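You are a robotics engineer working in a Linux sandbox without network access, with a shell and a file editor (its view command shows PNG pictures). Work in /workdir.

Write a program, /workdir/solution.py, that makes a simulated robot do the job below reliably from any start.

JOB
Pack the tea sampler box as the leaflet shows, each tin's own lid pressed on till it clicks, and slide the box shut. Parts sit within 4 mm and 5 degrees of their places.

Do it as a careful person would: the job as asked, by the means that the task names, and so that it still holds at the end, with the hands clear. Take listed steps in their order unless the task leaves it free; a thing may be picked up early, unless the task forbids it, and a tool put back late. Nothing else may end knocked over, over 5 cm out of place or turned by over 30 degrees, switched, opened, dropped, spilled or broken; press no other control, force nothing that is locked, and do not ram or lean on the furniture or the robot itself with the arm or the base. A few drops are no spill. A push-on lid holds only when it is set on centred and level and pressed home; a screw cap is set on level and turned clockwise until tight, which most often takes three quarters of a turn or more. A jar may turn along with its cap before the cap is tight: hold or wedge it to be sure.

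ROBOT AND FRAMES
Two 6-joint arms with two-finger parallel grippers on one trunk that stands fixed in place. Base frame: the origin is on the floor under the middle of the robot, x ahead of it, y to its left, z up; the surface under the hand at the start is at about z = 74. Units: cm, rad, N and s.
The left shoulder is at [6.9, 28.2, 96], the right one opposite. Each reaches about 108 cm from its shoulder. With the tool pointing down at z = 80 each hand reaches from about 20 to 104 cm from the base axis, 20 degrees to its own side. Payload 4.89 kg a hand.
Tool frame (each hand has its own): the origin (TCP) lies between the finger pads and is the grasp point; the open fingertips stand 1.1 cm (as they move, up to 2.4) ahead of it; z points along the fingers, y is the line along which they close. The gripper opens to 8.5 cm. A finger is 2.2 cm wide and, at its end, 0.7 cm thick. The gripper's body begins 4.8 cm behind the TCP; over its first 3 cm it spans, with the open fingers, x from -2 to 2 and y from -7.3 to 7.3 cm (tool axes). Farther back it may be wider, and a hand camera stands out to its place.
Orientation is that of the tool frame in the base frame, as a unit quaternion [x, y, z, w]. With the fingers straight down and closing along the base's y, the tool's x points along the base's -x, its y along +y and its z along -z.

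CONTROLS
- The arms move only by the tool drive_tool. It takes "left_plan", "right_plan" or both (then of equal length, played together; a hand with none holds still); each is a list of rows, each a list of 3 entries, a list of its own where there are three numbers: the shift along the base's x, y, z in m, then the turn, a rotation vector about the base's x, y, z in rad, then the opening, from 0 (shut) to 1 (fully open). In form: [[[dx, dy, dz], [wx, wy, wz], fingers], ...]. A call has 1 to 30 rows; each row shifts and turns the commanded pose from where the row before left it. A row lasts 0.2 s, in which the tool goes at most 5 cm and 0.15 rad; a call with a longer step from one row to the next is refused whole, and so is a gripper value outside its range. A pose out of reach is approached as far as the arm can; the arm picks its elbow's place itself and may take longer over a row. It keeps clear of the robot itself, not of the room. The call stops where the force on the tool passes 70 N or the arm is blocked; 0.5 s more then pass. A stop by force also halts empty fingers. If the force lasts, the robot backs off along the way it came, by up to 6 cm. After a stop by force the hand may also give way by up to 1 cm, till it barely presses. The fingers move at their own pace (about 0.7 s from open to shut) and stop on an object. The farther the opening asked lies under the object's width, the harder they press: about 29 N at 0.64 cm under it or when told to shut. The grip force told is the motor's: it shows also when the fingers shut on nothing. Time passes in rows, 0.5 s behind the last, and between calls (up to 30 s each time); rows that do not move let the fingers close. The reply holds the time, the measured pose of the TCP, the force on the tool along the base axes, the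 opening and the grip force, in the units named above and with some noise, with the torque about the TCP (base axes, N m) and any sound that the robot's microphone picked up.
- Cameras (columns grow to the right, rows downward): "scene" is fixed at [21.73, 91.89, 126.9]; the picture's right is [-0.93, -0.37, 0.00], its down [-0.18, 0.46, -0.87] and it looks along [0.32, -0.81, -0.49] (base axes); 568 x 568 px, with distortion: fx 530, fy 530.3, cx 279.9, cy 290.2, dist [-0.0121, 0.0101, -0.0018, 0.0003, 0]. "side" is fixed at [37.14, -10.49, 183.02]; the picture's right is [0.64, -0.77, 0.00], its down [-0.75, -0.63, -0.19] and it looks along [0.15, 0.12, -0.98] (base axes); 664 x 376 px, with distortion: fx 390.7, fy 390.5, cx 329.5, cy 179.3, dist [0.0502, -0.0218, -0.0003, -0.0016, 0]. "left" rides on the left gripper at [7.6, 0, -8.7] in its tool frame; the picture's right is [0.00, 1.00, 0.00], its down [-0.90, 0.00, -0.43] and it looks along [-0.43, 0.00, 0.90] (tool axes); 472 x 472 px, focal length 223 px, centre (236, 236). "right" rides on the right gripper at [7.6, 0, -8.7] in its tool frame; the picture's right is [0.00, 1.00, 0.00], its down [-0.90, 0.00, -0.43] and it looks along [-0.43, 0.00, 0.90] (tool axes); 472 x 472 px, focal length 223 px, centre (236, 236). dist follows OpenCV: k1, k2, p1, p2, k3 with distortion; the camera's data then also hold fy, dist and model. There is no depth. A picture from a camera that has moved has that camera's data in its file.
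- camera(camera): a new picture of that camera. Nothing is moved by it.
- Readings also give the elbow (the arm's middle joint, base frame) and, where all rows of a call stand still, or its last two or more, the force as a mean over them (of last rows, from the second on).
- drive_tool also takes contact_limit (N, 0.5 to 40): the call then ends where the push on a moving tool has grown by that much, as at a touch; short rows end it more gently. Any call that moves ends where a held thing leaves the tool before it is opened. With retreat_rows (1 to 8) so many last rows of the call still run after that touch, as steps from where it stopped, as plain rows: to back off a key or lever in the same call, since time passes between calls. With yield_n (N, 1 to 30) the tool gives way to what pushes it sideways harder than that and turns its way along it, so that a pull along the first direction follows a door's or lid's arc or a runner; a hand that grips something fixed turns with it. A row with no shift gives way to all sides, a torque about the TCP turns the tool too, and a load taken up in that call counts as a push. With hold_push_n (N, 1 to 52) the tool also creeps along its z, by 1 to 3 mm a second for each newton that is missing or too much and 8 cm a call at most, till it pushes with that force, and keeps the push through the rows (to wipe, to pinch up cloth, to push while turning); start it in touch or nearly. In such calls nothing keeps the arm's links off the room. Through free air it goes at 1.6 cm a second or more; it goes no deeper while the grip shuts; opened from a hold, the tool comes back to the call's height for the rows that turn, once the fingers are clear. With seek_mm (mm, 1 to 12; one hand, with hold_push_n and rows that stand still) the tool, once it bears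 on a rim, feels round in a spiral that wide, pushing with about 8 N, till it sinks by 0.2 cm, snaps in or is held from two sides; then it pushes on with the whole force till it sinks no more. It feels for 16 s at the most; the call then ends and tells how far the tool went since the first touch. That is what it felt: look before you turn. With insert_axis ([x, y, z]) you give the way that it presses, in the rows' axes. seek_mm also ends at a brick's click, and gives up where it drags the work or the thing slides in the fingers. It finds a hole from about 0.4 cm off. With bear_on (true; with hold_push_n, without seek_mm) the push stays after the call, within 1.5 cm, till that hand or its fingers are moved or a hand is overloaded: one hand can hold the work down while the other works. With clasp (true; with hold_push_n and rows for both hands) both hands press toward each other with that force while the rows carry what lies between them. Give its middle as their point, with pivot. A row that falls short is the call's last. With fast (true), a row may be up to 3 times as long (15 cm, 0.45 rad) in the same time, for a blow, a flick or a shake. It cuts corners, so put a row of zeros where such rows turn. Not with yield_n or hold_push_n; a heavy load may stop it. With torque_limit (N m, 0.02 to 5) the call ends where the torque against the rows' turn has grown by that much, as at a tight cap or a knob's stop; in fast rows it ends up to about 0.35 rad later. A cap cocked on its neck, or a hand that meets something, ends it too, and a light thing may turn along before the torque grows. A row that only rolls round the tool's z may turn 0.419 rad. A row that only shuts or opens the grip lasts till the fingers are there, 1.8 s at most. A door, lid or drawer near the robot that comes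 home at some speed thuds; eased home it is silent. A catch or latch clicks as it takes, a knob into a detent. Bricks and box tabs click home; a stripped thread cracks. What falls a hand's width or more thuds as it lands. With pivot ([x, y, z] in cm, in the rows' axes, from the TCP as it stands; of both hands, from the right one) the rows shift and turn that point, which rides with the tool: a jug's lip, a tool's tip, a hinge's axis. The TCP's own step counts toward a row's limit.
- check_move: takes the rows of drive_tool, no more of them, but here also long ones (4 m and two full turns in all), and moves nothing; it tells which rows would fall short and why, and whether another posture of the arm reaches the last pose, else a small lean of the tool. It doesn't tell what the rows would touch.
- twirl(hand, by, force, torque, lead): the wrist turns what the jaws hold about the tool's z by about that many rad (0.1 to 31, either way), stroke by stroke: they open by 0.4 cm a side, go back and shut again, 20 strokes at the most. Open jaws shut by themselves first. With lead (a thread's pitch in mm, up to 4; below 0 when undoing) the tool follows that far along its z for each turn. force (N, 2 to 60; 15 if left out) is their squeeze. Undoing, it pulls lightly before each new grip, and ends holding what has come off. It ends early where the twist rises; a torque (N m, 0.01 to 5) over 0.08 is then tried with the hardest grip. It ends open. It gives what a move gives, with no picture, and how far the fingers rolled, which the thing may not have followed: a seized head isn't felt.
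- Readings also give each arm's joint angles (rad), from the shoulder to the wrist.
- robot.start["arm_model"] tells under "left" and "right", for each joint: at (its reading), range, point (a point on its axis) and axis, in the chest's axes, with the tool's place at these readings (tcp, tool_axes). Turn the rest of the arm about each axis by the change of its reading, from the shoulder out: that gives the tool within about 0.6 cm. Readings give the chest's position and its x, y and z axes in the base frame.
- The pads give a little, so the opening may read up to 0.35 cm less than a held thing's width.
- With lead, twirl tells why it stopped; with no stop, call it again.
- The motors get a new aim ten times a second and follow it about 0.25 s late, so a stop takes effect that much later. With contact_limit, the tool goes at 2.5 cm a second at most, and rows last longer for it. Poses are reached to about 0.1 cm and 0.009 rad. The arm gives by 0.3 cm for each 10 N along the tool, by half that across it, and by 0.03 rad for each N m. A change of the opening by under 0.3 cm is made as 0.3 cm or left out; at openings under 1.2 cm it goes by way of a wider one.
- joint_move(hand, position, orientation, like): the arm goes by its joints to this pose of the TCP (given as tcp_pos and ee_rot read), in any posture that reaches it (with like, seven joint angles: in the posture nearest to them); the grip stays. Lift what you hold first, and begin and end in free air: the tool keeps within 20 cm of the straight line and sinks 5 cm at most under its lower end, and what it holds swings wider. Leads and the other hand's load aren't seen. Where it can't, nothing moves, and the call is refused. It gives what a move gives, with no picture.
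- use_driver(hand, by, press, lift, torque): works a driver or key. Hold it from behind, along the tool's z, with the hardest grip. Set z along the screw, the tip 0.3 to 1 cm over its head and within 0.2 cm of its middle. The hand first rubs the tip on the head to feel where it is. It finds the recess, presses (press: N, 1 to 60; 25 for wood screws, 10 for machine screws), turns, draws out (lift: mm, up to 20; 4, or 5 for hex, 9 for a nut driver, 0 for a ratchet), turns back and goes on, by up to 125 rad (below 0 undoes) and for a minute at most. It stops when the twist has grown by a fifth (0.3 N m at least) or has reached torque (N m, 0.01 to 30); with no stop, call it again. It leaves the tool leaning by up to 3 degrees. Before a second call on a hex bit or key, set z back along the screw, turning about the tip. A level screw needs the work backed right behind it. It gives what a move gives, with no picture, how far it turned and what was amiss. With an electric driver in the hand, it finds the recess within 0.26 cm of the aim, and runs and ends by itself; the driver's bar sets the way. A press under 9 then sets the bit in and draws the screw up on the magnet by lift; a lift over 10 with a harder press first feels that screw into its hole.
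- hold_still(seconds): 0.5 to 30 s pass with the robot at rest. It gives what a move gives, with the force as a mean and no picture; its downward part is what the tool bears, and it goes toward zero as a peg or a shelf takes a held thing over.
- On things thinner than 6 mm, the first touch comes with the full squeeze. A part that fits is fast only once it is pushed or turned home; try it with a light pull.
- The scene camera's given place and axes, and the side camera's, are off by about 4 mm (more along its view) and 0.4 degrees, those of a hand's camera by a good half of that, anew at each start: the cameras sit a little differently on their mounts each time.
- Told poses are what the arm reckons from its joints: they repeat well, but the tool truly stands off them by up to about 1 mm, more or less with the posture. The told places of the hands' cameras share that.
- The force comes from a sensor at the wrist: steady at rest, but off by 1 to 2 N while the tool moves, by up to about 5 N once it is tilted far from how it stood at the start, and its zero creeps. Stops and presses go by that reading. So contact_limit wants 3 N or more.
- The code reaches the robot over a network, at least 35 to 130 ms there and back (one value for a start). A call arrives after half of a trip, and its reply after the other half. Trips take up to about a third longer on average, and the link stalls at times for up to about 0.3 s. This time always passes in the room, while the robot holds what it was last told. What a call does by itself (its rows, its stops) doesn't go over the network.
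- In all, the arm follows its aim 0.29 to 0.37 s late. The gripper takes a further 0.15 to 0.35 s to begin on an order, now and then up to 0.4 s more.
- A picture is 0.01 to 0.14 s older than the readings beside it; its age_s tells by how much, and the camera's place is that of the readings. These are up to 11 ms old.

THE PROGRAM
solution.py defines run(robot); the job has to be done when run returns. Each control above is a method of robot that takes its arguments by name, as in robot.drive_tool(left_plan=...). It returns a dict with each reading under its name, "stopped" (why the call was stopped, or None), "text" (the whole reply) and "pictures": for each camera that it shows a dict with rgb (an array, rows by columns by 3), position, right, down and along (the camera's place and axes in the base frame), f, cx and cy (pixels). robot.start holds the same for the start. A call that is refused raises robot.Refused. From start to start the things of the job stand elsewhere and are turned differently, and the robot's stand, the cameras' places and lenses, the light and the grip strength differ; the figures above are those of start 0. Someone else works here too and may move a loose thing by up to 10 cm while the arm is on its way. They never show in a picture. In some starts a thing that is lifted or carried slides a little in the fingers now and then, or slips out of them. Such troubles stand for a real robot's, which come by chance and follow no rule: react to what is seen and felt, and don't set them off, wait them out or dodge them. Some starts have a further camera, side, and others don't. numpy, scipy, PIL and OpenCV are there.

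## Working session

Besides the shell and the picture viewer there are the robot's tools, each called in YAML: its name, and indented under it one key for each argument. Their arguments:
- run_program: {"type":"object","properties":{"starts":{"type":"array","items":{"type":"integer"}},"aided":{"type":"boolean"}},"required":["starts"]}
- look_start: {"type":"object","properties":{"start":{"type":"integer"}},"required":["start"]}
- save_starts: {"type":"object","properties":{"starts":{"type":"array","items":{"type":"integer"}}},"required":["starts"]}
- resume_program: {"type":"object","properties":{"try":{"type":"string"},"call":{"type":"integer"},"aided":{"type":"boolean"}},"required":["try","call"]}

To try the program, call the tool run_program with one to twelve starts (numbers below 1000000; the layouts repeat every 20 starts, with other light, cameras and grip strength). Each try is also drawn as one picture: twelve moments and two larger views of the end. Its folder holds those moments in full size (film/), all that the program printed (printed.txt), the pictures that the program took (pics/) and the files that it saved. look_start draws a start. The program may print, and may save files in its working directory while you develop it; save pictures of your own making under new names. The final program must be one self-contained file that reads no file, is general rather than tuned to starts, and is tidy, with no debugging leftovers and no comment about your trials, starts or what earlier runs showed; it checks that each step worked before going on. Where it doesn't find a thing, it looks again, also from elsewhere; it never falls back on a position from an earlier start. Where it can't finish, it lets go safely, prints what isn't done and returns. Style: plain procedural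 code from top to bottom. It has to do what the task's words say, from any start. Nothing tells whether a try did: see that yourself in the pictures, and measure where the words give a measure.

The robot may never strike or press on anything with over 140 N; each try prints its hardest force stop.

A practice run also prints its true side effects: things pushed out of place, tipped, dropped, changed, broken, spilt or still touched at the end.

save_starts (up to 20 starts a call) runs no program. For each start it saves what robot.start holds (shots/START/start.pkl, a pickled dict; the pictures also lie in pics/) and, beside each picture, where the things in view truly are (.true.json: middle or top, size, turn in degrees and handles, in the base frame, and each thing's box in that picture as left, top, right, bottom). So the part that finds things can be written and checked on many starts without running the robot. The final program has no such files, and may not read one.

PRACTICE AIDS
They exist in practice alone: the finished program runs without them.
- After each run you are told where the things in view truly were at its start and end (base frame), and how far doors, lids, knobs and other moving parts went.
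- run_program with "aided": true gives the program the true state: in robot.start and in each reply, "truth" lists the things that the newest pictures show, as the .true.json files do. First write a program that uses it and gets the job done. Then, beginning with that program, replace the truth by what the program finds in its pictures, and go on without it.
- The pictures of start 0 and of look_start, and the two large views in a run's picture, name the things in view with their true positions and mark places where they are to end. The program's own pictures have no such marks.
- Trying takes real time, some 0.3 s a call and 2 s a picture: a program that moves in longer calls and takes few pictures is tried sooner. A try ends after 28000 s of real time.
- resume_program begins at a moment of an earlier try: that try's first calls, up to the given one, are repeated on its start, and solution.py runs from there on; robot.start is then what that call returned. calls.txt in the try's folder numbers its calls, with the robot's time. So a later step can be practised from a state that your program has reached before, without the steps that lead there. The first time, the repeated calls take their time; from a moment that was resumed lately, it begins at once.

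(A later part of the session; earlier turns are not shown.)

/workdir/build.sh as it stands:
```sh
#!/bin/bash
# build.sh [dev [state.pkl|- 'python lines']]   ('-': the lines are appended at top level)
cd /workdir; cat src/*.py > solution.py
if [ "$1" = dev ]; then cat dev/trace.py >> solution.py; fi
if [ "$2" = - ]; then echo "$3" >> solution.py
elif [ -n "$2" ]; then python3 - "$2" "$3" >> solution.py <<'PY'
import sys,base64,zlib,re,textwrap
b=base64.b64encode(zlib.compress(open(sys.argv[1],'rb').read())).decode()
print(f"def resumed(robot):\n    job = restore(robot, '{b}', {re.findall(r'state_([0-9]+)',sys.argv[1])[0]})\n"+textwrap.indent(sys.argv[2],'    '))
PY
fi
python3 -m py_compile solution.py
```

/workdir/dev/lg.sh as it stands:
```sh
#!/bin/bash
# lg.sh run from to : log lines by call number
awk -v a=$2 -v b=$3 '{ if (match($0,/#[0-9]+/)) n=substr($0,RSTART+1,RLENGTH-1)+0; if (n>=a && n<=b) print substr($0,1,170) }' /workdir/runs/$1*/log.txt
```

```bash
cd /workdir; dev/lg.sh 027_start86 0 999 | head -60;  ./build.sh dev runs/025_start88/state_135.pkl 'pack(job,"first short divider")'
```

```text
#113 t=166 pack ['long divider']
  drag 4s left at box[-0.15 -3.01  3.48] by box[1.62 2.96 0.  ]
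  #115 l lim 4.0 box[ 0.04 -2.8   3.41] F[-0.1 -0.1 -0.1] w0.0 row 18 (left hand): TOUCH 
  #117 l lim 15.0 box[1.68 0.17 3.16] F[-0.7 -0.5 -0.4] w0.0  
#118 t=186 relocate ['long divider']
#118 t=186 survey []
  #121 TRUE long divider (1.45 -3.00 z0.8 t90 y2)
  box [77.14  4.73 73.99] -91.2 lost {'long divider'}
  #170 refind_box FILLED_BOX 0.91 [ 0.01  0.04  0.    0.    0.   -0.13]
  #170 found 14s 0.75 base[74.09  4.94 74.86] box[-0.15 -3.09  0.87] tilt 90 yaw -89
  drag 4s left at box[-0.15 -3.09  3.48] by box[1.62 2.96 0.  ]
  #172 l lim 4.0 box[-0.19 -3.09  3.39] F[-0.3  0.3 -0.1] w0.0 row 18 (left hand): TOUCH 
  #174 l lim 15.0 box[ 0.97 -1.07  3.4 ] F[ 1.4 -0.9  3.2] w0.0 row 12 (left hand): TOUCH 
#175 t=283 relocate ['long divider']
#175 t=283 survey []
  box [77.13  4.75 73.99] -91.1 lost {'long divider'}
  #225 refind_box FILLED_BOX 0.90 [ 0.02  0.05  0.    0.    0.   -0.16]
  #225 found 13s 0.76 base[74.09  4.94 74.87] box[-0.14 -3.1   0.89] tilt 90 yaw -89
  drag 4s left at box[-0.14 -3.1   3.49] by box[1.62 2.96 0.  ]
  #227 l lim 4.0 box[-0.22 -3.19  3.39] F[-0.3 -0.1  0. ] w0.0 row 18 (left hand): TOUCH 
  #229 l lim 15.0 box[ 1.35 -0.19  3.38] F[-1.4  2.4  5.6] w0.0  
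#230 t=381 relocate ['long divider']
#230 t=381 survey []
  box [77.13  4.74 73.99] -91.2 lost {'long divider'}
  #280 refind_box FILLED_BOX 0.93 [ 0.02  0.05  0.    0.    0.   -0.11]
  #280 found 14s 0.76 base[74.05  4.94 74.85] box[-0.15 -3.14  0.86] tilt 90 yaw -89
  drag 0s None
  pinches 46 1s best 0.18 w3.6
  pinches 44 0s best 0.18 w3.6
#280 t=443 fetch_askew ['long divider']
  handover 0s None
  #283 l lim 6.0 box[ 3.64 -3.06  8.43] F[0.1 0.4 0.7] w4.08 row 7 (left hand): TOUCH 
  #284 TROUBLE in fetch_askew: the fingers missed the long divider
#284 t=470 relocate ['long divider']
#284 t=470 survey []
  box [77.12  4.75 73.99] -91.2 lost {'long divider'}
  #336 refind_box FILLED_BOX 0.94 [ 0.02  0.05  0.    0.    0.   -0.07]
  #336 found 11s 0.71 base[74.03  4.95 74.85] box[-0.15 -3.15  0.87] tilt 90 yaw -89
  drag 0s None
  pinches 42 0s best -0.02 w3.6
  pinches 40 0s best 0.16 w3.6
#336 t=535 fetch_askew ['long divider']
  handover 0s ease -1.07 w3.6 pinch at [ 4.62 -1.78  1.8 ] z [-0.34  0.94 -0.  ] meet [ 49.83 -14.73  83.33]
  #338 l lim 6.0 box[ 6.39 -2.93  8.01] F[ 1.  -0.6  2.1] w4.08 row 7 (left hand): TOUCH 
  #339 TROUBLE in fetch_askew: the fingers missed the long divider
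#339 t=554 relocate ['long divider']
#339 t=554 survey []
  box [76.99  4.71 73.99] -91.7 lost {'long divider'}
  #389 refind_box FILLED_BOX 0.93 [ 0.01  0.05  0.    0.    0.   -0.13]
  #389 found 13s 0.72 base[73.9   4.96 74.87] box[-0.15 -3.15  0.88] tilt 90 yaw -90
  drag 0s None
  pinches 42 0s best -0.02 w3.6
  pinches 40 0s best 0.17 w3.6
#389 t=616 fetch_askew ['long divider']
  handover 0s ease -2.50 w3.6 pinch at [ 4.62 -1.78  1.8 ] z [-0.34  0.94 -0.  ] meet [ 49.83 -14.73  83.33]
  #391 l lim 6.0 box[ 6.18 -2.95  8.02] F[ 1.1 -0.8  1.5] w4.08 row 7 (left hand): TOUCH 
  #392 TROUBLE in fetch_askew: the fingers missed the long divider
#392 t=636 relocate ['long divider']
#392 t=636 survey []
  box [76.84  4.68 73.99] -92.5 lost {'long divider'}
```

resume_program:
  try: "025_start88"
  call: 135
  aided: true

```text
start 88: the program ran to its end; ended at 363 s after 97 calls; force stops 0; side effects: none; picture: runs/028_start88/film.png
truly, at the start (base frame, cm): sampler box middle [61.9, -10.9, 77.1], turned 72.0 degrees; long divider middle [47.9, -32.1, 76.4], turned -95.0 degrees; short divider middle [35.9, -31.1, 76.4], turned -95.0 degrees; short divider middle [39.9, -31.4, 76.4], turned -95.0 degrees; short divider middle [43.9, -31.7, 76.4], turned -95.0 degrees; rooibos tin middle [34.1, 24.5, 75.9], turned -138.0 degrees; mint tin middle [77.3, 27.0, 75.9], turned 78.0 degrees; hibiscus tin middle [67.6, 21.8, 75.9], turned 34.0 degrees; blue pea tin middle [64.5, 8.4, 75.9], turned 160.0 degrees; fennel tin middle [58.1, 16.0, 75.9], turned -87.0 degrees; cacao tin middle [49.0, 38.3, 75.9], turned -65.0 degrees; caddy scoop middle [60.2, -28.0, 74.9], turned 85.0 degrees; sliding lid middle [40.9, -5.3, 74.9], turned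 -85.0 degrees; rooibos lid middle [69.4, 33.3, 74.6], turned -94.0 degrees; mint lid middle [58.6, 33.1, 74.6], turned -87.0 degrees; hibiscus lid middle [39.1, 40.1, 74.6], turned -133.0 degrees
truly, at the end (base frame, cm): sampler box middle [61.9, -11.0, 77.1], turned 72.0 degrees; long divider middle [61.3, -12.6, 76.4], turned 72.0 degrees; short divider middle [35.9, -31.1, 76.4], turned -95.0 degrees; short divider middle [39.9, -31.4, 76.4], turned -95.0 degrees; short divider middle [60.2, -16.0, 76.4], turned 162.0 degrees; rooibos tin middle [34.1, 24.5, 75.9], turned -138.0 degrees; mint tin middle [77.3, 27.0, 75.9], turned 78.0 degrees; hibiscus tin middle [67.6, 21.8, 75.9], turned 34.0 degrees; blue pea tin middle [64.5, 8.4, 75.9], turned 160.0 degrees; fennel tin middle [58.1, 16.0, 75.9], turned -87.0 degrees; cacao tin middle [49.0, 38.3, 75.9], turned -65.0 degrees; caddy scoop middle [60.2, -28.0, 74.9], turned 85.0 degrees; sliding lid middle [40.9, -5.3, 74.9], turned -85.0 degrees; rooibos lid middle [69.4, 33.3, 74.6], turned -94.0 degrees; mint lid middle [58.6, 33.1, 74.6], turned -87.0 degrees; hibiscus lid middle [39.1, 40.1, 74.6], turned -133.0 degrees
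calls 232 clock 363.1
off:
```

```bash
cd /workdir; dev/lg.sh 028_start88 0 999 | head -60
```

```text
#135 t=199 pack ['first short divider']
  drag 1s right at box[-15.1    2.74   2.81] by box[0.75 3.52 0.  ]
  #137 r lim 4.0 box[-15.21   2.67   2.72] F[0.2 0.3 0.6] w0.0 row 18 (right hand): TOUCH 
  #139 r lim 15.0 box[-14.45   6.13   2.74] F[ 1.  -0.3  4.6] w0.0  
#140 t=214 relocate ['first short divider']
#140 t=214 survey []
  #144 TRUE long divider (0.02 -0.02 z2.4 t0 y0)
  box [ 61.82 -10.9   74.  ] 72.1 lost {'first short divider'}
  #190 refind_box FILLED_BOX 0.93 [-0.05 -0.03  0.    0.    0.   -0.09]
  #190 found 9s 0.84 base[ 51.48 -22.66  74.22] box[-14.33   6.23   0.19] tilt 90 yaw -9
  pinches 6 0s best 1.24 w3.6
  pinches 6 0s best 1.25 w3.6
#190 t=276 fetch_askew ['first short divider']
  handover 0s ease 1.25 w3.6 pinch at [-4.35 -2.15  1.8 ] z [-0.  1. -0.] meet [48.   16.73 83.35]
  #192 r lim 6.0 box[-15.2   10.5    4.36] F[-0.5  0.3  0.4] w5.08  
  #196 r lim 5.0 box[-15.11  10.49   2.32] F[-0.3  0.4  0.4] w5.08  
  #197 r fingers 2.80 -> 3.6 grip 27.4
  #198 r lim 10.0 box[-15.13  10.49   3.82] F[-0.9  0.5 -1. ] w3.6  
  #201 l lim 6.0 box[26.91 21.4  13.67] F[-0.1  0.1  1.6] w2.23  
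  #205 l lim 5.0 box[25.43 21.05 12.3 ] F[0.4 1.  1.6] w2.23  
  #206 l fingers -0.40 -> 0.4 grip 23.8
  #207 r opened 4.60 -> 4.6 F[ 0.2 -0.6 -3.3]
  #214 measure_grip SHORT 1.00 [-0.   -0.   -0.02  0.09  0.15  0.  ]
  #214 measure_grip SHORT 1.00 [ 0. -0.  0.  0.  0.  0.]
  #214 refind_box FILLED_BOX 0.96 [ 0.03 -0.01  0.    0.    0.    0.08]
  #217 l lim 4.0 box[-5.79  1.6   9.09] F[-0.2  0.4  1.4] w0.4  
  #218 l lim 6.0 box[-5.26  1.66  9.08] F[ 0.5 -0.4  1.1] w0.4  
  #224 l lim 6.0 box[-5.32  1.72  5.03] F[0.4 0.  1.5] w0.4 row 14 (left hand): TOUCH 
  #229 TRUE short divider-5.3 (0.02 0.07 z2.4 t0 y90)
  #232 refind_box FILLED_BOX 1.00 [-0.01  0.03  0.    0.    0.   -0.08]
  #232 look_over SHORT 0.85 [ 0.   -0.04  0.04 -0.11 -0.07  0.05]
```

```bash
cd /workdir; grep -l "left the tool" runs/*/log.txt | while read f; do grep -H "left the tool" $f | grep -v "TEST DROP" | while read l; do n=$(echo "$l" | grep -o '#[0-9]*' | head -1); echo "$(echo $l | cut -d/ -f2) $(echo $l | grep -o 'box\[[^]]*\]') $(grep -A3 -- "  $n . lim" $f | grep -o 'TROUBLE.*' | head -1 | cut -d: -f2 | cut -c1-30) $(grep -A14 -- "  $n . lim" $f | grep -o 'found.*' | head -1 | sed 's/base\[[^]]*\]//' | cut -c1-70)"; done; done; ls -d runs/*/ | wc -l
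```

```text
015_start0 box[10.92 10.7 13. ]  found 13s 0.15  box[-1.87 -1.86  2.9 ] tilt 180 yaw 128
015_start3 box[-47.1 -11.22 12.82]  the rooibos tin slipped out o found 13s 0.49  box[-50.38 -12.25   1.58] tilt 0 yaw -2
016_start0 box[-21.87 18.22 13.04]  the cacao tin slipped out of  found 13s 0.62  box[-27.56  18.91   1.55] tilt 0 yaw 42
017_start48 box[-25.53 18.81 7.1 ]  the right hand was stopped 
017_start48   the right hand was stopped 
019_start50 box[-3.32 -7.08 18.08]  the long divider slipped out  
019_start61 box[ -4.62 -15.73 10.16]  the cacao cap slipped out of  
020_start51 box[ 15.21 -14.29 12.22]  the second short divider slip found 8s 0.77  box[ 23.01 -12.79   1.96] tilt 89 yaw 130
020_start51 box[-9.21 16.02 12.7 ]  the fennel tin slipped out of found 10s 0.66  box[-15.52  18.15   1.57] tilt 0 yaw 119
020_start61 box[ 15.55 -18.87 12.02]  the third short divider slipp found 8s 0.59  box[ 17.66 -24.61   2.41] tilt 1 yaw -75
020_start61 box[-22.89 26.45 12.87]  the blue pea tin slipped out  found 10s 0.68  box[-25.67  30.39   1.58] tilt 0 yaw 60
022_start62 box[ 30.29 -21.06 6.7 ]  the third short divider slipp found 10s 0.52  box[ 29.06 -20.71   2.46] tilt 0 yaw 81
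022_start64 box[-4.94 10.86 12.6 ]  the blue pea tin slipped out  found 11s 0.57  box[-2.99  9.63  2.33] tilt 91 yaw -146
022_start66 box[ 2.44 -10.52 12.09]  the long divider slipped out  found 10s 0.77  box[ 10.11 -10.42   1.79] tilt 0 yaw -90
024_start66 box[ 7.96 -2.46 11. ]  the scoop slipped out of the  found 10s 0.27  box[9.3  0.35 2.22] tilt 109 yaw -172
024_start73 box[29.7 -8.48 12.04]  the first short divider slipp found 7s 0.36  box[ 31.42 -10.08   4.04] tilt 90 yaw -89
024_start75 box[-32.41 20.57 13. ]  the fennel tin slipped out of found 10s 0.68  box[-33.78  22.98   1.6 ] tilt 0 yaw 98
024_start75 box[-30.58 -10.44 10.3 ]  the hibiscus cap slipped out  found 8s 0.70  box[-31.99 -12.04   0.62] tilt 0 yaw 173
024_start75 box[ -7.71 -14.15 10.64]  the sliding lid slipped out o found 17s 0.63  box[  1.62 -15.7    0.25] tilt 0 yaw 87
024_start76 box[18.57 -8.1 11.95]  the third short divider slipp found 8s 0.71  box[ 22.74 -14.97   1.95] tilt 85 yaw 112
86
```

```bash
cd /workdir; tail -5 runs/025_start86/solution.py; ./build.sh dev - 'DEV.chance={"tin":.55}; DEV.span=(.78,1.05); DEV.most=2200; DEV.go_on=True
_pack2=pack
def pack(job,name):
    if name.endswith("cap"): raise KeyboardInterrupt("too many calls")
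    _pack2(job,name)'
```

```text
DEV.chance={"long":.6,"short":.35}; DEV.span=(.8,1.05); DEV.most=1200
_pack=pack
def pack(job,name):
    if name in DIVIDERS: _pack(job,name)
    else: raise KeyboardInterrupt("too many calls: enough")
```

run_program:
  starts: [40,43,44,46,49,52]
  aided: true

```text
start 40: the program ran to its end; ended at 2125 s after 1262 calls; force stops 0; side effects: none; picture: runs/029_start40/film.png
truly, at the start (base frame, cm): sampler box middle [62.8, 6.7, 77.1], turned -89.0 degrees; long divider middle [57.3, -24.5, 76.4], turned -92.0 degrees; short divider middle [45.3, -23.9, 76.4], turned -92.0 degrees; short divider middle [49.3, -24.1, 76.4], turned -92.0 degrees; short divider middle [53.3, -24.2, 76.4], turned -92.0 degrees; rooibos tin middle [66.4, 31.2, 75.9], turned -167.0 degrees; mint tin middle [58.8, 24.6, 75.9], turned 95.0 degrees; hibiscus tin middle [76.0, 7.2, 75.9], turned 117.0 degrees; blue pea tin middle [73.5, 23.3, 75.9], turned -38.0 degrees; fennel tin middle [58.8, 33.3, 75.9], turned -58.0 degrees; cacao tin middle [81.4, 33.3, 75.9], turned -127.0 degrees; caddy scoop middle [69.8, -12.2, 74.9], turned 135.0 degrees; sliding lid middle [44.1, 8.8, 74.9], turned -90.0 degrees; rooibos lid middle [76.7, 43.8, 74.6], turned 2.0 degrees; mint lid middle [41.2, 31.0, 74.6], turned 12.0 degrees; hibiscus lid middle [46.0, 50.3, 74.6], turned 15.0 degrees
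truly, at the end (base frame, cm): sampler box middle [63.8, 6.6, 77.1], turned -93.0 degrees; long divider middle [63.9, 8.2, 76.4], turned -93.0 degrees; short divider middle [63.5, 0.3, 76.4], turned 177.0 degrees; short divider middle [63.7, 6.1, 76.4], turned 177.0 degrees; short divider middle [64.1, 11.9, 76.4], turned 177.0 degrees; rooibos tin middle [67.2, 14.4, 76.5], turned -131.0 degrees; mint tin middle [66.9, 8.7, 76.5], turned 95.0 degrees; hibiscus tin middle [66.6, 3.0, 76.5], turned -49.0 degrees; blue pea tin middle [61.5, 15.0, 76.9], turned -17.0 degrees; fennel tin middle [61.1, 9.1, 76.5], turned -64.0 degrees; cacao tin middle [60.9, 3.3, 76.5], turned -74.0 degrees; caddy scoop middle [69.8, -12.2, 74.9], turned 135.0 degrees; sliding lid middle [44.1, 8.8, 74.9], turned -90.0 degrees; rooibos lid middle [76.7, 43.8, 74.6], turned 2.0 degrees; mint lid middle [41.2, 31.0, 74.6], turned 12.0 degrees; hibiscus lid middle [46.0, 50.3, 74.6], turned 15.0 degrees
Trying again: the blue pea tin slipped out of the fingers.
Trying again: the fingers missed the blue pea tin.
Trying again: the fingers missed the blue pea tin.
Trying again: the fingers missed the blue pea tin.
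Trying again: the fingers missed the blue pea tin.
Trying again: the fingers missed the blue pea tin.
Trying again: the fingers missed the blue pea tin.
Trying again: the fingers missed the blue pea tin.
Trying again: the fingers missed the blue pea tin.
Trying again: the fingers missed the blue pea tin.
Trying again: the fingers missed the blue pea tin.
Trying again: the fingers missed the blue pea tin.
SKIPPED blue pea tin cannot pack the blue pea tin
Trying again: the hibiscus tin slipped out of the fingers.
Trying again: the cacao tin slipped out of the fingers.
^^^^^
KeyboardInterrupt: too many calls

calls 1262 clock 2124.5
off: blutin 0.18

start 43: the program ran to its end; ended at 1892 s after 1111 calls; force stops 0; side effects: none; picture: runs/029_start43/film.png
truly, at the start (base frame, cm): sampler box middle [55.8, -9.6, 77.1], turned -88.0 degrees; long divider middle [50.2, -41.7, 76.4], turned -106.0 degrees; short divider middle [38.7, -38.3, 76.4], turned -106.0 degrees; short divider middle [42.6, -39.4, 76.4], turned -106.0 degrees; short divider middle [46.4, -40.5, 76.4], turned -106.0 degrees; rooibos tin middle [41.5, 40.3, 75.9], turned 97.0 degrees; mint tin middle [54.5, 27.0, 75.9], turned -78.0 degrees; hibiscus tin middle [61.7, 13.5, 75.9], turned -80.0 degrees; blue pea tin middle [57.1, 41.1, 75.9], turned -57.0 degrees; fennel tin middle [68.3, -4.9, 75.9], turned -20.0 degrees; cacao tin middle [69.9, 6.9, 75.9], turned -33.0 degrees; caddy scoop middle [67.9, -39.4, 74.9], turned 31.0 degrees; sliding lid middle [38.4, -8.3, 74.9], turned -87.0 degrees; rooibos lid middle [46.0, 29.5, 74.6], turned -136.0 degrees; mint lid middle [36.1, 11.1, 74.6], turned 160.0 degrees; hibiscus lid middle [53.6, 7.5, 74.6], turned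 33.0 degrees
truly, at the end (base frame, cm): sampler box middle [55.7, -9.6, 77.1], turned -88.0 degrees; long divider middle [55.6, -7.9, 76.4], turned -88.0 degrees; short divider middle [55.9, -15.9, 76.4], turned 2.0 degrees; short divider middle [55.7, -10.1, 76.4], turned 2.0 degrees; short divider middle [55.5, -4.3, 76.4], turned 2.0 degrees; rooibos tin middle [58.7, -1.6, 76.5], turned 140.0 degrees; mint tin middle [58.4, -7.2, 76.5], turned -170.0 degrees; hibiscus tin middle [58.7, -12.9, 76.5], turned -79.0 degrees; blue pea tin middle [52.6, -1.5, 76.5], turned -139.0 degrees; fennel tin middle [52.8, -7.4, 76.5], turned -43.0 degrees; cacao tin middle [53.1, -13.1, 76.5], turned -8.0 degrees; caddy scoop middle [67.9, -39.4, 74.9], turned 31.0 degrees; sliding lid middle [38.4, -8.3, 74.9], turned -87.0 degrees; rooibos lid middle [46.0, 29.5, 74.6], turned -136.0 degrees; mint lid middle [36.1, 11.1, 74.6], turned 160.0 degrees; hibiscus lid middle [53.6, 7.5, 74.6], turned 33.0 degrees
Trying again: the rooibos tin slipped out of the fingers.
Trying again: the fingers missed the rooibos tin.
Trying again: the fingers missed the rooibos tin.
Trying again: the rooibos tin slipped out of the fingers.
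Trying again: the rooibos tin slipped out of the fingers.
Trying again: the fingers missed the rooibos tin.
Trying again: the fingers missed the rooibos tin.
Trying again: the fingers missed the rooibos tin.
Trying again: the fingers missed the rooibos tin.
Trying again: the fingers missed the rooibos tin.
Trying again: the fingers missed the rooibos tin.
Trying again: the fingers missed the rooibos tin.
SKIPPED rooibos tin cannot pack the rooibos tin
Trying again: the blue pea tin slipped out of the fingers.
Trying again: the mint tin slipped out of the fingers.
Trying again: the fennel tin slipped out of the fingers.
Trying again: the cacao tin slipped out of the fingers.
^^^^^
KeyboardInterrupt: too many calls

calls 1111 clock 1891.8
off: rootin 0.49

start 44: the program ran to its end; ended at 2743 s after 1567 calls; force stops 0; side effects: none; picture: runs/029_start44/film.png
truly, at the start (base frame, cm): sampler box middle [63.6, -4.2, 77.1], turned 84.0 degrees; long divider middle [52.4, -38.8, 76.4], turned -117.0 degrees; short divider middle [41.8, -33.2, 76.4], turned -117.0 degrees; short divider middle [45.3, -35.1, 76.4], turned -117.0 degrees; short divider middle [48.9, -36.9, 76.4], turned -117.0 degrees; rooibos tin middle [63.3, 28.2, 75.9], turned 61.0 degrees; mint tin middle [67.2, 12.7, 75.9], turned 20.0 degrees; hibiscus tin middle [75.9, -10.7, 75.9], turned 0.0 degrees; blue pea tin middle [51.5, 8.0, 75.9], turned -118.0 degrees; fennel tin middle [80.3, 32.8, 75.9], turned 105.0 degrees; cacao tin middle [55.6, 36.3, 75.9], turned 132.0 degrees; caddy scoop middle [66.8, -25.1, 74.9], turned -166.0 degrees; sliding lid middle [44.5, -11.5, 74.9], turned -102.0 degrees; rooibos lid middle [50.4, 25.7, 74.6], turned -92.0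 degrees; mint lid middle [43.7, 12.2, 74.6], turned -97.0 degrees; hibiscus lid middle [40.7, 19.5, 74.6], turned 4.0 degrees
truly, at the end (base frame, cm): sampler box middle [63.4, -4.4, 77.1], turned 84.0 degrees; long divider middle [63.3, -6.1, 76.4], turned 84.0 degrees; short divider middle [64.0, 1.9, 76.4], turned 175.0 degrees; short divider middle [63.4, -3.9, 76.4], turned 174.0 degrees; short divider middle [62.9, -9.7, 76.4], turned 174.0 degrees; rooibos tin middle [59.8, -12.4, 76.5], turned 100.0 degrees; mint tin middle [60.1, -6.2, 76.9], turned 87.0 degrees; hibiscus tin middle [60.9, -0.7, 76.5], turned -5.0 degrees; blue pea tin middle [65.6, -12.9, 76.5], turned 125.0 degrees; fennel tin middle [66.6, -6.9, 76.9], turned 79.0 degrees; cacao tin middle [66.8, -1.3, 76.5], turned 147.0 degrees; caddy scoop middle [66.8, -25.1, 74.9], turned -166.0 degrees; sliding lid middle [44.5, -11.5, 74.9], turned -102.0 degrees; rooibos lid middle [50.4, 25.7, 74.6], turned -92.0 degrees; mint lid middle [43.7, 12.2, 74.6], turned -97.0 degrees; hibiscus lid middle [40.7, 19.5, 74.6], turned 4.0 degrees
Trying again: the blue pea tin slipped out of the fingers.
Trying again: the mint tin slipped out of the fingers.
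Trying again: the fingers missed the mint tin.
Trying again: the fingers missed the mint tin.
Trying again: the fingers missed the mint tin.
Trying again: the fingers missed the mint tin.
Trying again: the fingers missed the mint tin.
Trying again: the fingers missed the mint tin.
Trying again: the fingers missed the mint tin.
Trying again: the fingers missed the mint tin.
Trying again: the fingers missed the mint tin.
Trying again: the fingers missed the mint tin.
Trying again: the fingers missed the mint tin.
SKIPPED mint tin cannot pack the mint tin
Trying again: the fennel tin slipped out of the fingers.
Trying again: the fingers missed the fennel tin.
Trying again: the fingers missed the fennel tin.
Trying again: the fingers missed the fennel tin.
Trying again: the fingers missed the fennel tin.
Trying again: the fingers missed the fennel tin.
Trying again: the fingers missed the fennel tin.
Trying again: the fingers missed the fennel tin.
Trying again: the fingers missed the fennel tin.
Trying again: the fingers missed the fennel tin.
Trying again: the fingers missed the fennel tin.
Trying again: the fingers missed the fennel tin.
SKIPPED fennel tin cannot pack the fennel tin
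Trying again: the cacao tin slipped out of the fingers.
^^^^^
KeyboardInterrupt: too many calls

calls 1567 clock 2742.8
off: mintin 0.33 fentin 0.60

start 46: the program ran to its end; ended at 1671 s after 982 calls; force stops 0; side effects: none; picture: runs/029_start46/film.png
truly, at the start (base frame, cm): sampler box middle [77.2, 4.7, 77.1], turned -91.0 degrees; long divider middle [65.8, -26.3, 76.4], turned -89.0 degrees; short divider middle [53.8, -26.4, 76.4], turned -89.0 degrees; short divider middle [57.8, -26.3, 76.4], turned -89.0 degrees; short divider middle [61.8, -26.3, 76.4], turned -89.0 degrees; rooibos tin middle [93.3, 48.7, 75.9], turned -110.0 degrees; mint tin middle [76.4, 32.7, 75.9], turned -173.0 degrees; hibiscus tin middle [49.4, 26.9, 75.9], turned -83.0 degrees; blue pea tin middle [67.7, 54.6, 75.9], turned 50.0 degrees; fennel tin middle [83.7, 38.0, 75.9], turned 20.0 degrees; cacao tin middle [60.8, 27.9, 75.9], turned 170.0 degrees; caddy scoop middle [77.0, -17.8, 74.9], turned -19.0 degrees; sliding lid middle [55.3, 0.7, 74.9], turned 80.0 degrees; rooibos lid middle [51.4, 35.3, 74.6], turned -106.0 degrees; mint lid middle [66.9, 41.9, 74.6], turned -151.0 degrees; hibiscus lid middle [58.5, 49.2, 74.6], turned 99.0 degrees
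truly, at the end (base frame, cm): sampler box middle [79.4, 4.6, 77.1], turned -96.0 degrees; long divider middle [79.6, 6.3, 76.4], turned -96.0 degrees; short divider middle [78.7, -1.7, 76.4], turned 173.0 degrees; short divider middle [79.3, 4.1, 76.4], turned 173.0 degrees; short divider middle [80.0, 9.9, 76.4], turned 174.0 degrees; rooibos tin middle [83.4, 12.2, 76.9], turned -5.0 degrees; mint tin middle [82.5, 6.7, 76.5], turned -178.0 degrees; hibiscus tin middle [82.0, 1.0, 76.5], turned -34.0 degrees; blue pea tin middle [77.3, 13.1, 76.5], turned -3.0 degrees; fennel tin middle [76.8, 7.3, 76.5], turned 15.0 degrees; cacao tin middle [76.2, 1.5, 76.5], turned 165.0 degrees; caddy scoop middle [77.0, -17.8, 74.9], turned -19.0 degrees; sliding lid middle [55.3, 0.7, 74.9], turned 80.0 degrees; rooibos lid middle [51.4, 35.3, 74.6], turned -106.0 degrees; mint lid middle [66.9, 41.9, 74.6], turned -151.0 degrees; hibiscus lid middle [58.5, 49.2, 74.6], turned 99.0 degrees
Trying again: the rooibos tin slipped out of the fingers.
Trying again: the fingers missed the rooibos tin.
Trying again: the fingers missed the rooibos tin.
Trying again: the fingers missed the rooibos tin.
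Trying again: the fingers missed the rooibos tin.
Trying again: the fingers missed the rooibos tin.
Trying again: the fingers missed the rooibos tin.
Trying again: the fingers missed the rooibos tin.
Trying again: the fingers missed the rooibos tin.
SKIPPED rooibos tin cannot pack the rooibos tin
Trying again: the hibiscus tin slipped out of the fingers.
^^^^^
KeyboardInterrupt: too many calls

calls 982 clock 1671.2
off: rootin 0.36

start 49: the program ran to its end; ended at 1899 s after 1070 calls; force stops 0; side effects: none; picture: runs/029_start49/film.png
truly, at the start (base frame, cm): sampler box middle [73.2, 6.8, 77.1], turned -94.0 degrees; long divider middle [61.3, -21.7, 76.4], turned -55.0 degrees; short divider middle [51.5, -28.5, 76.4], turned -55.0 degrees; short divider middle [54.8, -26.2, 76.4], turned -55.0 degrees; short divider middle [58.0, -23.9, 76.4], turned -55.0 degrees; rooibos tin middle [56.8, 54.7, 75.9], turned 166.0 degrees; mint tin middle [70.2, 41.5, 75.9], turned 99.0 degrees; hibiscus tin middle [87.8, 38.8, 75.9], turned -84.0 degrees; blue pea tin middle [53.2, 41.8, 75.9], turned 38.0 degrees; fennel tin middle [90.5, 28.5, 75.9], turned -176.0 degrees; cacao tin middle [62.8, 24.6, 75.9], turned 91.0 degrees; caddy scoop middle [77.0, -13.7, 74.9], turned -141.0 degrees; sliding lid middle [55.4, 4.5, 74.9], turned -100.0 degrees; rooibos lid middle [68.2, 50.1, 74.6], turned 2.0 degrees; mint lid middle [53.8, 25.6, 74.6], turned 85.0 degrees; hibiscus lid middle [52.6, 33.5, 74.6], turned -88.0 degrees
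truly, at the end (base frame, cm): sampler box middle [73.1, 6.8, 77.1], turned -94.0 degrees; long divider middle [73.2, 8.5, 76.4], turned -94.0 degrees; short divider middle [72.7, 0.5, 76.4], turned -4.0 degrees; short divider middle [73.0, 6.3, 76.4], turned -4.0 degrees; short divider middle [73.4, 12.1, 76.4], turned -4.0 degrees; rooibos tin middle [76.5, 14.8, 76.5], turned -23.0 degrees; mint tin middle [76.2, 8.7, 76.9], turned 86.0 degrees; hibiscus tin middle [75.8, 3.2, 76.5], turned -85.0 degrees; blue pea tin middle [70.7, 15.1, 76.5], turned -7.0 degrees; fennel tin middle [70.4, 9.4, 76.5], turned -177.0 degrees; cacao tin middle [69.9, 3.6, 76.5], turned 94.0 degrees; caddy scoop middle [77.0, -13.7, 74.9], turned -141.0 degrees; sliding lid middle [55.4, 4.5, 74.9], turned -100.0 degrees; rooibos lid middle [68.2, 50.1, 74.6], turned 2.0 degrees; mint lid middle [53.8, 25.6, 74.6], turned 85.0 degrees; hibiscus lid middle [52.6, 33.5, 74.6], turned -88.0 degrees
Trying again: the rooibos tin slipped out of the fingers.
Trying again: the fingers missed the blue pea tin.
Trying again: the mint tin slipped out of the fingers.
Trying again: the fingers missed the mint tin.
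Trying again: the fingers missed the mint tin.
Trying again: the fingers missed the mint tin.
Trying again: the fingers missed the mint tin.
Trying again: the fingers missed the mint tin.
Trying again: the fingers missed the mint tin.
Trying again: the fingers missed the mint tin.
Trying again: the fingers missed the mint tin.
Trying again: the fingers missed the mint tin.
Trying again: the fingers missed the mint tin.
Trying again: the fingers missed the mint tin.
SKIPPED mint tin cannot pack the mint tin
Trying again: the cacao tin slipped out of the fingers.
^^^^^
KeyboardInterrupt: too many calls

calls 1070 clock 1898.6
off: mintin 0.29

start 52: the program ran to its end; ended at 2914 s after 1616 calls; force stops 0; side effects: none; picture: runs/029_start52/film.png
truly, at the start (base frame, cm): sampler box middle [61.4, 1.6, 77.1], turned -81.0 degrees; long divider middle [55.5, -33.1, 76.4], turned -89.0 degrees; short divider middle [43.5, -33.2, 76.4], turned -89.0 degrees; short divider middle [47.5, -33.2, 76.4], turned -89.0 degrees; short divider middle [51.5, -33.1, 76.4], turned -89.0 degrees; rooibos tin middle [55.1, 31.1, 75.9], turned -16.0 degrees; mint tin middle [83.1, 25.0, 75.9], turned -95.0 degrees; hibiscus tin middle [75.5, 11.0, 75.9], turned -105.0 degrees; blue pea tin middle [65.3, 21.5, 75.9], turned 73.0 degrees; fennel tin middle [53.3, 22.3, 75.9], turned 177.0 degrees; cacao tin middle [65.8, 31.1, 75.9], turned -125.0 degrees; caddy scoop middle [66.4, -25.5, 74.9], turned -23.0 degrees; sliding lid middle [44.6, -11.4, 74.9], turned -85.0 degrees; rooibos lid middle [50.5, 40.4, 74.6], turned 118.0 degrees; mint lid middle [46.2, 9.1, 74.6], turned -109.0 degrees; hibiscus lid middle [40.6, 36.8, 74.6], turned 177.0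 degrees
truly, at the end (base frame, cm): sampler box middle [61.9, 1.8, 77.1], turned -83.0 degrees; long divider middle [61.7, 3.5, 76.4], turned -83.0 degrees; short divider middle [62.7, -4.5, 76.4], turned 7.0 degrees; short divider middle [62.0, 1.3, 76.4], turned 7.0 degrees; short divider middle [61.2, 7.1, 76.4], turned 7.0 degrees; rooibos tin middle [63.7, 10.2, 76.5], turned 166.0 degrees; mint tin middle [64.6, 4.5, 76.5], turned 52.0 degrees; hibiscus tin middle [65.2, -1.2, 76.5], turned -96.0 degrees; blue pea tin middle [57.8, 10.0, 76.9], turned 3.0 degrees; fennel tin middle [58.8, 3.9, 76.5], turned -129.0 degrees; cacao tin middle [59.4, -1.9, 76.5], turned -105.0 degrees; caddy scoop middle [66.4, -25.5, 74.9], turned -23.0 degrees; sliding lid middle [44.6, -11.4, 74.9], turned -85.0 degrees; rooibos lid middle [50.5, 40.4, 74.6], turned 118.0 degrees; mint lid middle [46.2, 9.1, 74.6], turned -109.0 degrees; hibiscus lid middle [40.6, 36.8, 74.6], turned 177.0 degrees
Trying again: the rooibos tin slipped out of the fingers.
Trying again: the blue pea tin slipped out of the fingers.
Trying again: the fingers missed the blue pea tin.
Trying again: the fingers missed the blue pea tin.
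Trying again: the fingers missed the blue pea tin.
Trying again: the fingers missed the blue pea tin.
Trying again: the fingers missed the blue pea tin.
Trying again: the fingers missed the blue pea tin.
Trying again: the fingers missed the blue pea tin.
Trying again: the fingers missed the blue pea tin.
Trying again: the fingers missed the blue pea tin.
Trying again: the fingers missed the blue pea tin.
Trying again: the fingers missed the blue pea tin.
SKIPPED blue pea tin cannot pack the blue pea tin
Trying again: the mint tin slipped out of the fingers.
Trying again: the fingers missed the mint tin.
Trying again: the fingers missed the mint tin.
Trying again: the fingers missed the mint tin.
Trying again: the fingers missed the mint tin.
Trying again: the fingers missed the mint tin.
Trying again: the fingers missed the mint tin.
Trying again: the fingers missed the mint tin.
Trying again: the fennel tin slipped out of the fingers.
Trying again: the cacao tin slipped out of the fingers.
^^^^^
KeyboardInterrupt: too many calls

calls 1616 clock 2913.9
off: blutin 0.47
```

```bash
cd /workdir; for s in 40 43 44 46 49 52; do echo "== $s"; grep -E "TEST DROP|found|pinches|handover|drag|TROUBLE|TOUCH|TRUE.*t(8|9|1[0-9][0-9]|[2-7][0-9])|fingers .* grip" runs/029_start$s/log.txt | awk '/TEST DROP/{p=1;n=0} p{ if (n++<9) print substr($0,1,150)}' | grep -v "TROUBLE in put_in" | head -28; done
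```

```text
== 40
  #182 l lim None box[-7.71 -2.38 12.95] F[0.1 0.3 0.1] w4.93 TEST DROP: the held thing left the tool 
  #185 TRUE blue pea tin (-0.15 0.05 z2.9 t90)
  #232 found 33s 0.51 base[60.01 15.25 76.93] box[-8.67 -2.73  2.9 ] tilt 90 yaw 76
  drag 3s None
  pinches 9 1s best -0.13 w3.9
  pinches 16 1s best -0.15 w3.9
  handover 0s ease -0.13 w3.9 pinch at [3.81 0.   1.95] z [-1. -0.  0.] meet [ 53.91 -10.9   83.54]
  #238 l lim 5.0 box[-8.33 -2.79  8.19] F[0.  0.  1.2] w5.43 row 4 (left hand): TOUCH 
  #1098 l lim None box[ 3.38  2.69 13.1 ] F[ 0.5  0.1 -0.3] w4.93 TEST DROP: the held thing left the tool 
  #1148 found 18s 0.48 base[73.13  2.84 76.34] box[3.07 9.44 2.31] tilt 90 yaw -3
  pinches 157 1s best 2.14 w4.6
  pinches 151 1s best 2.13 w4.6
  handover 1s ease 1.62 w4.6 pinch at [ 1.15 -0.31  1.03] z [-0.91  0.24 -0.34] meet [ 54.   -11.11  83.36]
  #1154 l fingers 3.80 -> 4.56 grip 30.0
  #1161 r fingers 3.55 -> 4.23 grip 23.0
  #1189 l fingers 3.55 -> 4.28 grip 23.1
  #1190 l lim None box[ 3.35 -2.94 12.79] F[ 0.4  0.3 -0.1] w4.96 TEST DROP: the held thing left the tool 
  #1240 found 16s 0.62 base[66.5   3.36 80.09] box[2.93 2.79 6.06] tilt 0 yaw -150
  #1249 l fingers 3.55 -> 4.28 grip 22.3
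== 43
  #163 l lim None box[-7.73  2.35 12.72] F[ 0.4 -0.3  0.1] w4.92 TEST DROP: the held thing left the tool 
  #212 found 33s 0.65 base[58.2  -1.65 76.18] box[-7.9   2.85  2.17] tilt 0 yaw 129
  #219 TROUBLE in fetch: the fingers missed the rooibos tin
  #269 found 16s 0.64 base[58.24 -1.68 76.17] box[-7.87  2.89  2.16] tilt 0 yaw 130
  #279 TROUBLE in fetch: the fingers missed the rooibos tin
  #328 found 29s 0.64 base[58.28 -1.72 76.17] box[-7.82  2.93  2.16] tilt 0 yaw 104
  #335 l fingers 3.55 -> 4.08 grip 17.6
  #791 l lim None box[-7.73 -2.08 12.87] F[-0.1 -0.1 -0.1] w5.0 TEST DROP: the held thing left the tool 
  #840 found 26s 0.58 base[49.36 -0.59 81.78] box[-9.33 -6.01  7.77] tilt 1 yaw -91
  #845 r fingers 3.55 -> 4.24 grip 31.3
  #866 l fingers 3.55 -> 4.24 grip 30.7
  #867 l lim None box[-5.2   5.87 12.8 ] F[0.4 0.5 0.1] w4.92 TEST DROP: the held thing left the tool 
  #916 found 26s 0.65 base[67.91 -0.26 75.55] box[-9.   12.53  1.54] tilt 0 yaw -88
  #922 r fingers 3.55 -> 4.24 grip 31.1
  #943 r fingers 3.55 -> 4.28 grip 31.0
  #944 r lim None box[-2.45 -2.84 12.78] F[1.2 0.2 0.4] w5.04 TEST DROP: the held thing left the tool 
  #994 found 24s 0.61 base[58.41 -7.45 80.08] box[-2.13  2.79  6.07] tilt 0 yaw 112
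  #1000 r fingers 3.55 -> 4.24 grip 31.1
  #1021 l fingers 3.55 -> 4.24 grip 31.0
  #1042 l fingers 3.55 -> 4.28 grip 31.6
  #1043 l lim None box[ 3.4  -1.6  12.98] F[0.3 0.  0.8] w5.04 TEST DROP: the held thing left the tool 
  #1092 found 30s 0.62 base[ 59.03 -13.35  80.85] box[3.79 3.2  6.84] tilt 24 yaw 73
  #1098 r fingers 3.55 -> 4.24 grip 31.0
== 44
  #179 l lim None box[-10.91   0.24  13.07] F[ 0.2 -0.3 -0.5] w4.96 TEST DROP: the held thing left the tool 
  #228 found 31s 0.64 base[ 57.12 -21.43  75.54] box[-17.73   4.7    1.53] tilt 0 yaw 122
  #235 r fingers 3.55 -> 4.29 grip 19.3
  #256 l fingers 3.55 -> 4.29 grip 19.3
  #257 l lim None box[-2.44  2.93 12.96] F[ 0.8 -0.2 -0.1] w4.96 TEST DROP: the held thing left the tool 
  #260 TRUE mint tin (0.25 0.29 z2.9 t90)
  #306 found 30s 0.46 base[59.98 -6.13 76.89] box[-2.2   3.51  2.88] tilt 90 yaw 177
  drag 39s None
  pinches 258 5s best 0.67 w4.6
  pinches 285 9s best 0.67 w4.6
  handover 2s ease 0.39 w3.9 pinch at [2.83 0.85 1.95] z [-1.  0.  0.] meet [51.88  4.9  83.52]
  #309 r lim 6.0 box[-3.21  2.91  8.29] F[ 0.  -0.3  1.2] w4.93 row 12 (right hand): TOUCH 
  #865 l lim None box[-2.41 -2.76 12.85] F[ 0.3 -0.3 -0.2] w4.93 TEST DROP: the held thing left the tool 
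  #868 TRUE fennel tin (0.25 -0.54 z2.9 t90)
  #914 found 16s 0.50 base[67.02 -7.04 76.91] box[-2.27 -3.78  2.9 ] tilt 90 yaw -10
  drag 6s None
  pinches 150 2s best 0.64 w4.6
  pinches 152 2s best 0.63 w4.6
  handover 1s ease 0.63 w4.6 pinch at [1.27 0.   1.5 ] z [-1. -0. -0.] meet [51.98  6.9  83.51]
  #918 r lim 5.0 box[-2.19 -3.79  6.26] F[0.1 0.2 1.6] w5.15 row 2 (right hand): TOUCH 
  #1497 l lim None box[26.35  1.42 12.91] F[ 0.4 -0.8 -0.5] w3.52 TEST DROP: the held thing left the tool 
  #1547 found 10s 0.64 base[61.5  26.85 75.58] box[30.95  4.97  1.58] tilt 0 yaw -21
  #1554 l fingers 3.55 -> 4.24 grip 21.8
== 46
  #175 l lim None box[-7.68  2.3  12.84] F[-0.3 -0.2  0.2] w4.96 TEST DROP: the held thing left the tool 
  #178 TRUE rooibos tin (0.25 -0.14 z2.9 t90)
  #225 found 34s 0.49 base[80.1  13.23 76.96] box[-8.37  2.73  2.92] tilt 90 yaw 91
  drag 14s left at box[-8.37  2.73  7.63] by box[0.38 0.23 0.  ]
  #227 l lim 4.0 box[-8.37  2.81  7.51] F[-0.5 -0.5  1.8] w0.0 row 18 (left hand): TOUCH 
  #233 TRUE rooibos tin (0.25 -0.34 z2.9 t90)
  #280 found 33s 0.52 base[79.86 13.24 76.93] box[-8.36  2.49  2.9 ] tilt 90 yaw 91
  drag 33s left at box[-8.36  2.49  7.6 ] by box[0.45 0.01 0.  ]
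  #854 l lim None box[ 3.95  1.7  13.06] F[-0.7  0.1  0.6] w4.96 TEST DROP: the held thing left the tool 
  #904 found 28s 0.07 base[81.73  1.28 76.93] box[3.07 2.72 2.89] tilt 180 yaw 10
  #929 found 28s 0.42 base[63.68 -1.26 76.34] box[  7.67 -14.98   2.32] tilt 180 yaw 45
  pinches 1178 6s best 2.13 w4.6
  pinches 1183 7s best 2.13 w4.6
  handover 2s ease 2.13 w4.6 pinch at [ 0.   -0.   -0.67] z [-0. -0.  1.] meet [50.   18.45 97.95]
  #935 r fingers 3.80 -> 4.52 grip 18.7
  #943 l fingers 3.55 -> 4.24 grip 19.6
== 49
  #160 l lim None box[-7.65  2.25 12.88] F[-0.2  0.5 -0.2] w4.92 TEST DROP: the held thing left the tool 
  #210 found 28s 0.47 base[75.25 20.84 76.35] box[-14.18   1.32   2.29] tilt 90 yaw 86
  pinches 236 4s best 2.10 w4.6
  pinches 26 2s best 0.30 w4.6
  handover 4s ease 1.16 w4.6 pinch at [1.19 0.   1.03] z [-0.94  0.   -0.34] meet [ 52.   -13.11  83.4 ]
  #215 l fingers 3.80 -> 4.56 grip 26.8
  #223 r fingers 3.55 -> 4.24 grip 26.8
  #250 TROUBLE in fetch: the fingers missed the blue pea tin
  #331 l lim None box[-2.38  2.92 12.76] F[ 0.1 -0.2 -0.3] w4.92 TEST DROP: the held thing left the tool 
  #334 TRUE mint tin (0.39 0.07 z2.9 t90)
  #381 found 22s 0.55 base[76.53  8.59 77.  ] box[-2.04  3.38  2.93] tilt 90 yaw -4
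  drag 33s None
  pinches 8 4s best -1.04 w4.6
  pinches 8 3s best -0.11 w4.6
  handover 1s ease -0.11 w4.6 pinch at [ 1.25 -1.25  1.51] z [-0.71  0.71 -0.  ] meet [ 51.98 -15.09  83.57]
  #384 r lim 6.0 box[1.32 3.43 6.09] F[0.4 0.4 4. ] w5.6 row 12 (right hand): TOUCH 
  #990 l lim None box[ 3.41 -4.16 12.92] F[-0.2 -0.5 -0.1] w4.92 TEST DROP: the held thing left the tool 
  #1040 found 13s 0.44 base[63.35 -1.04 76.36] box[ 8.41 -9.18  2.3 ] tilt 90 yaw 51
  pinches 122 3s best 1.84 w3.9
  pinches 120 2s best 1.81 w3.9
  handover 2s ease 1.84 w3.9 pinch at [2.12 1.93 1.95] z [-0.94 -0.34  0.  ] meet [ 51.88 -12.9   83.58]
  #1045 l fingers 3.10 -> 3.92 grip 35.0
  #1052 r fingers 3.55 -> 4.24 grip 26.5
== 52
  #166 l lim None box[-7.72  2.48 12.86] F[-0.2  0.2  0.1] w4.92 TEST DROP: the held thing left the tool 
  #216 found 37s 0.43 base[61.3  15.47 76.33] box[-13.6    2.17   2.34] tilt 91 yaw 22
  pinches 137 2s best 2.02 w4.6
  pinches 109 1s best 2.02 w4.6
  handover 2s ease 1.49 w4.6 pinch at [1.23 0.33 1.49] z [-0.97 -0.26  0.01] meet [43.96 21.1  83.5 ]
  #223 l fingers 3.80 -> 4.53 grip 25.0
  #231 r fingers 3.55 -> 4.28 grip 27.5
  #256 l fingers 3.55 -> 4.28 grip 24.4
  #257 l lim None box[-7.68 -2.14 13.04] F[ 0.4  0.4 -1.1] w4.92 TEST DROP: the held thing left the tool 
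  #260 TRUE blue pea tin (-0.34 -0.06 z2.9 t90)
  #307 found 29s 0.51 base[56.97 10.06 76.93] box[-8.9  -2.95  2.94] tilt 90 yaw 6
  drag 21s None
  pinches 18 7s best 0.04 w3.9
  pinches 18 5s best -0.15 w3.9
  handover 1s ease 0.04 w3.9 pinch at [ 2.69 -1.44  1.95] z [-0.9   0.44 -0.  ] meet [41.91 19.1  83.5 ]
  #309 l lim 6.0 box[-8.24  1.62  8.45] F[-0.2 -0.3  0. ] w5.45 row 10 (left hand): TOUCH 
  #879 l lim None box[-2.5   2.81 12.88] F[ 0.8  0.5 -1.2] w4.92 TEST DROP: the held thing left the tool 
  #882 TRUE mint tin (-0.38 -5.88 z2.5 t180)
  #929 found 12s 0.39 base[58.61  4.23 76.95] box[-2.8  -3.01  2.96] tilt 180 yaw 42
  pinches 7 1s best 0.69 w4.6
  pinches 7 1s best 0.69 w4.6
  handover 0s ease 0.63 w4.6 pinch at [ 0.    0.   -1.93] z [-0. -0.  1.] meet [44.   21.55 97.91]
  #937 l lim 5.0 box[-2.87 -2.92  6.7 ] F[ 0.3 -0.1 -1.4] w6.12 row 6 (left hand): TOUCH 
  #940 TROUBLE in fetch_askew: the fingers missed the mint tin
  #1446 l lim None box[-14.68  -8.28  12.89] F[-0.4  0.3 -1.8] w3.52 TEST DROP: the held thing left the tool 
  #1496 found 11s 0.64 base[53.83 19.83 75.54] box[-18.87  -5.82   1.55] tilt 0 yaw 128
  #1505 l fingers 3.55 -> 4.25 grip 26.3
  #1526 l fingers 3.55 -> 4.28 grip 25.5
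```

```bash
cd /workdir; ls runs/029_start44/state_30* runs/029_start40/state_23* runs/029_start52/state_30*; ./build.sh dev runs/029_start44/state_306.pkl '
h="right"; name="mint tin"
def rep(t): print(t, "tip", apply(inverse(job.box)@tool_pose(job,h),(0,0,tip_length(opening(job,h)))), "w",opening(job,h), "F", job.box[:3,:3].T@np.array(job.now[h+"_ft_force"]), job.now[h+"_grip_force"], str(job.now["stopped"])[:40])
def at(u,v,z,w,yaw=-90): return job.box@tool_at(u,v,z+tip_length(w),yaw)
take_on(job,h,job.box)
job.fingers[h]=0.0
travel(job,h,at(3.4,2.0,8,0))
feel(job,h,at(3.4,2.0,0,0)); rep("floor")
play(job,h,[backed(job.aim[h],-0.5)]); rest(job,h); rep("pressed")
for k in range(2):
    play(job,h,[frame(*(job.box[:3,0]*0.08*(i+1)*(1-2*k)))@job.aim[h] for i in range(8)]); rep("slid")
move(job,h,at(3.4,2.0,8,0))
job.fingers[h]=3.6
move(job,h,at(-2.4,2.7,7,3.6)); settle(job,h,at(-2.4,2.7,5.6,3.6))
feel(job,h,at(-2.4,2.7,3.0,3.6)); rep("touch")
play(job,h,[backed(job.aim[h],-0.2)]); set_fingers(job,h,4.05); rep("opened")
feel(job,h,at(-2.4,2.7,3.0,3.6)); rep("touch")
set_fingers(job,h,3.0); rep("shut")
feel(job,h,raised(job.aim[h],0.5),limit=10); rep("lifted")
feel(job,h,raised(job.aim[h],1.0),limit=10); rep("lifted")
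v=take(job,h); print([ (t["centre"],t["tilt"]) for t in v.truth if t["name"]==name])
'
```

```text
runs/029_start40/state_232.pkl
runs/029_start40/state_239.pkl
runs/029_start44/state_306.pkl
runs/029_start52/state_307.pkl
```

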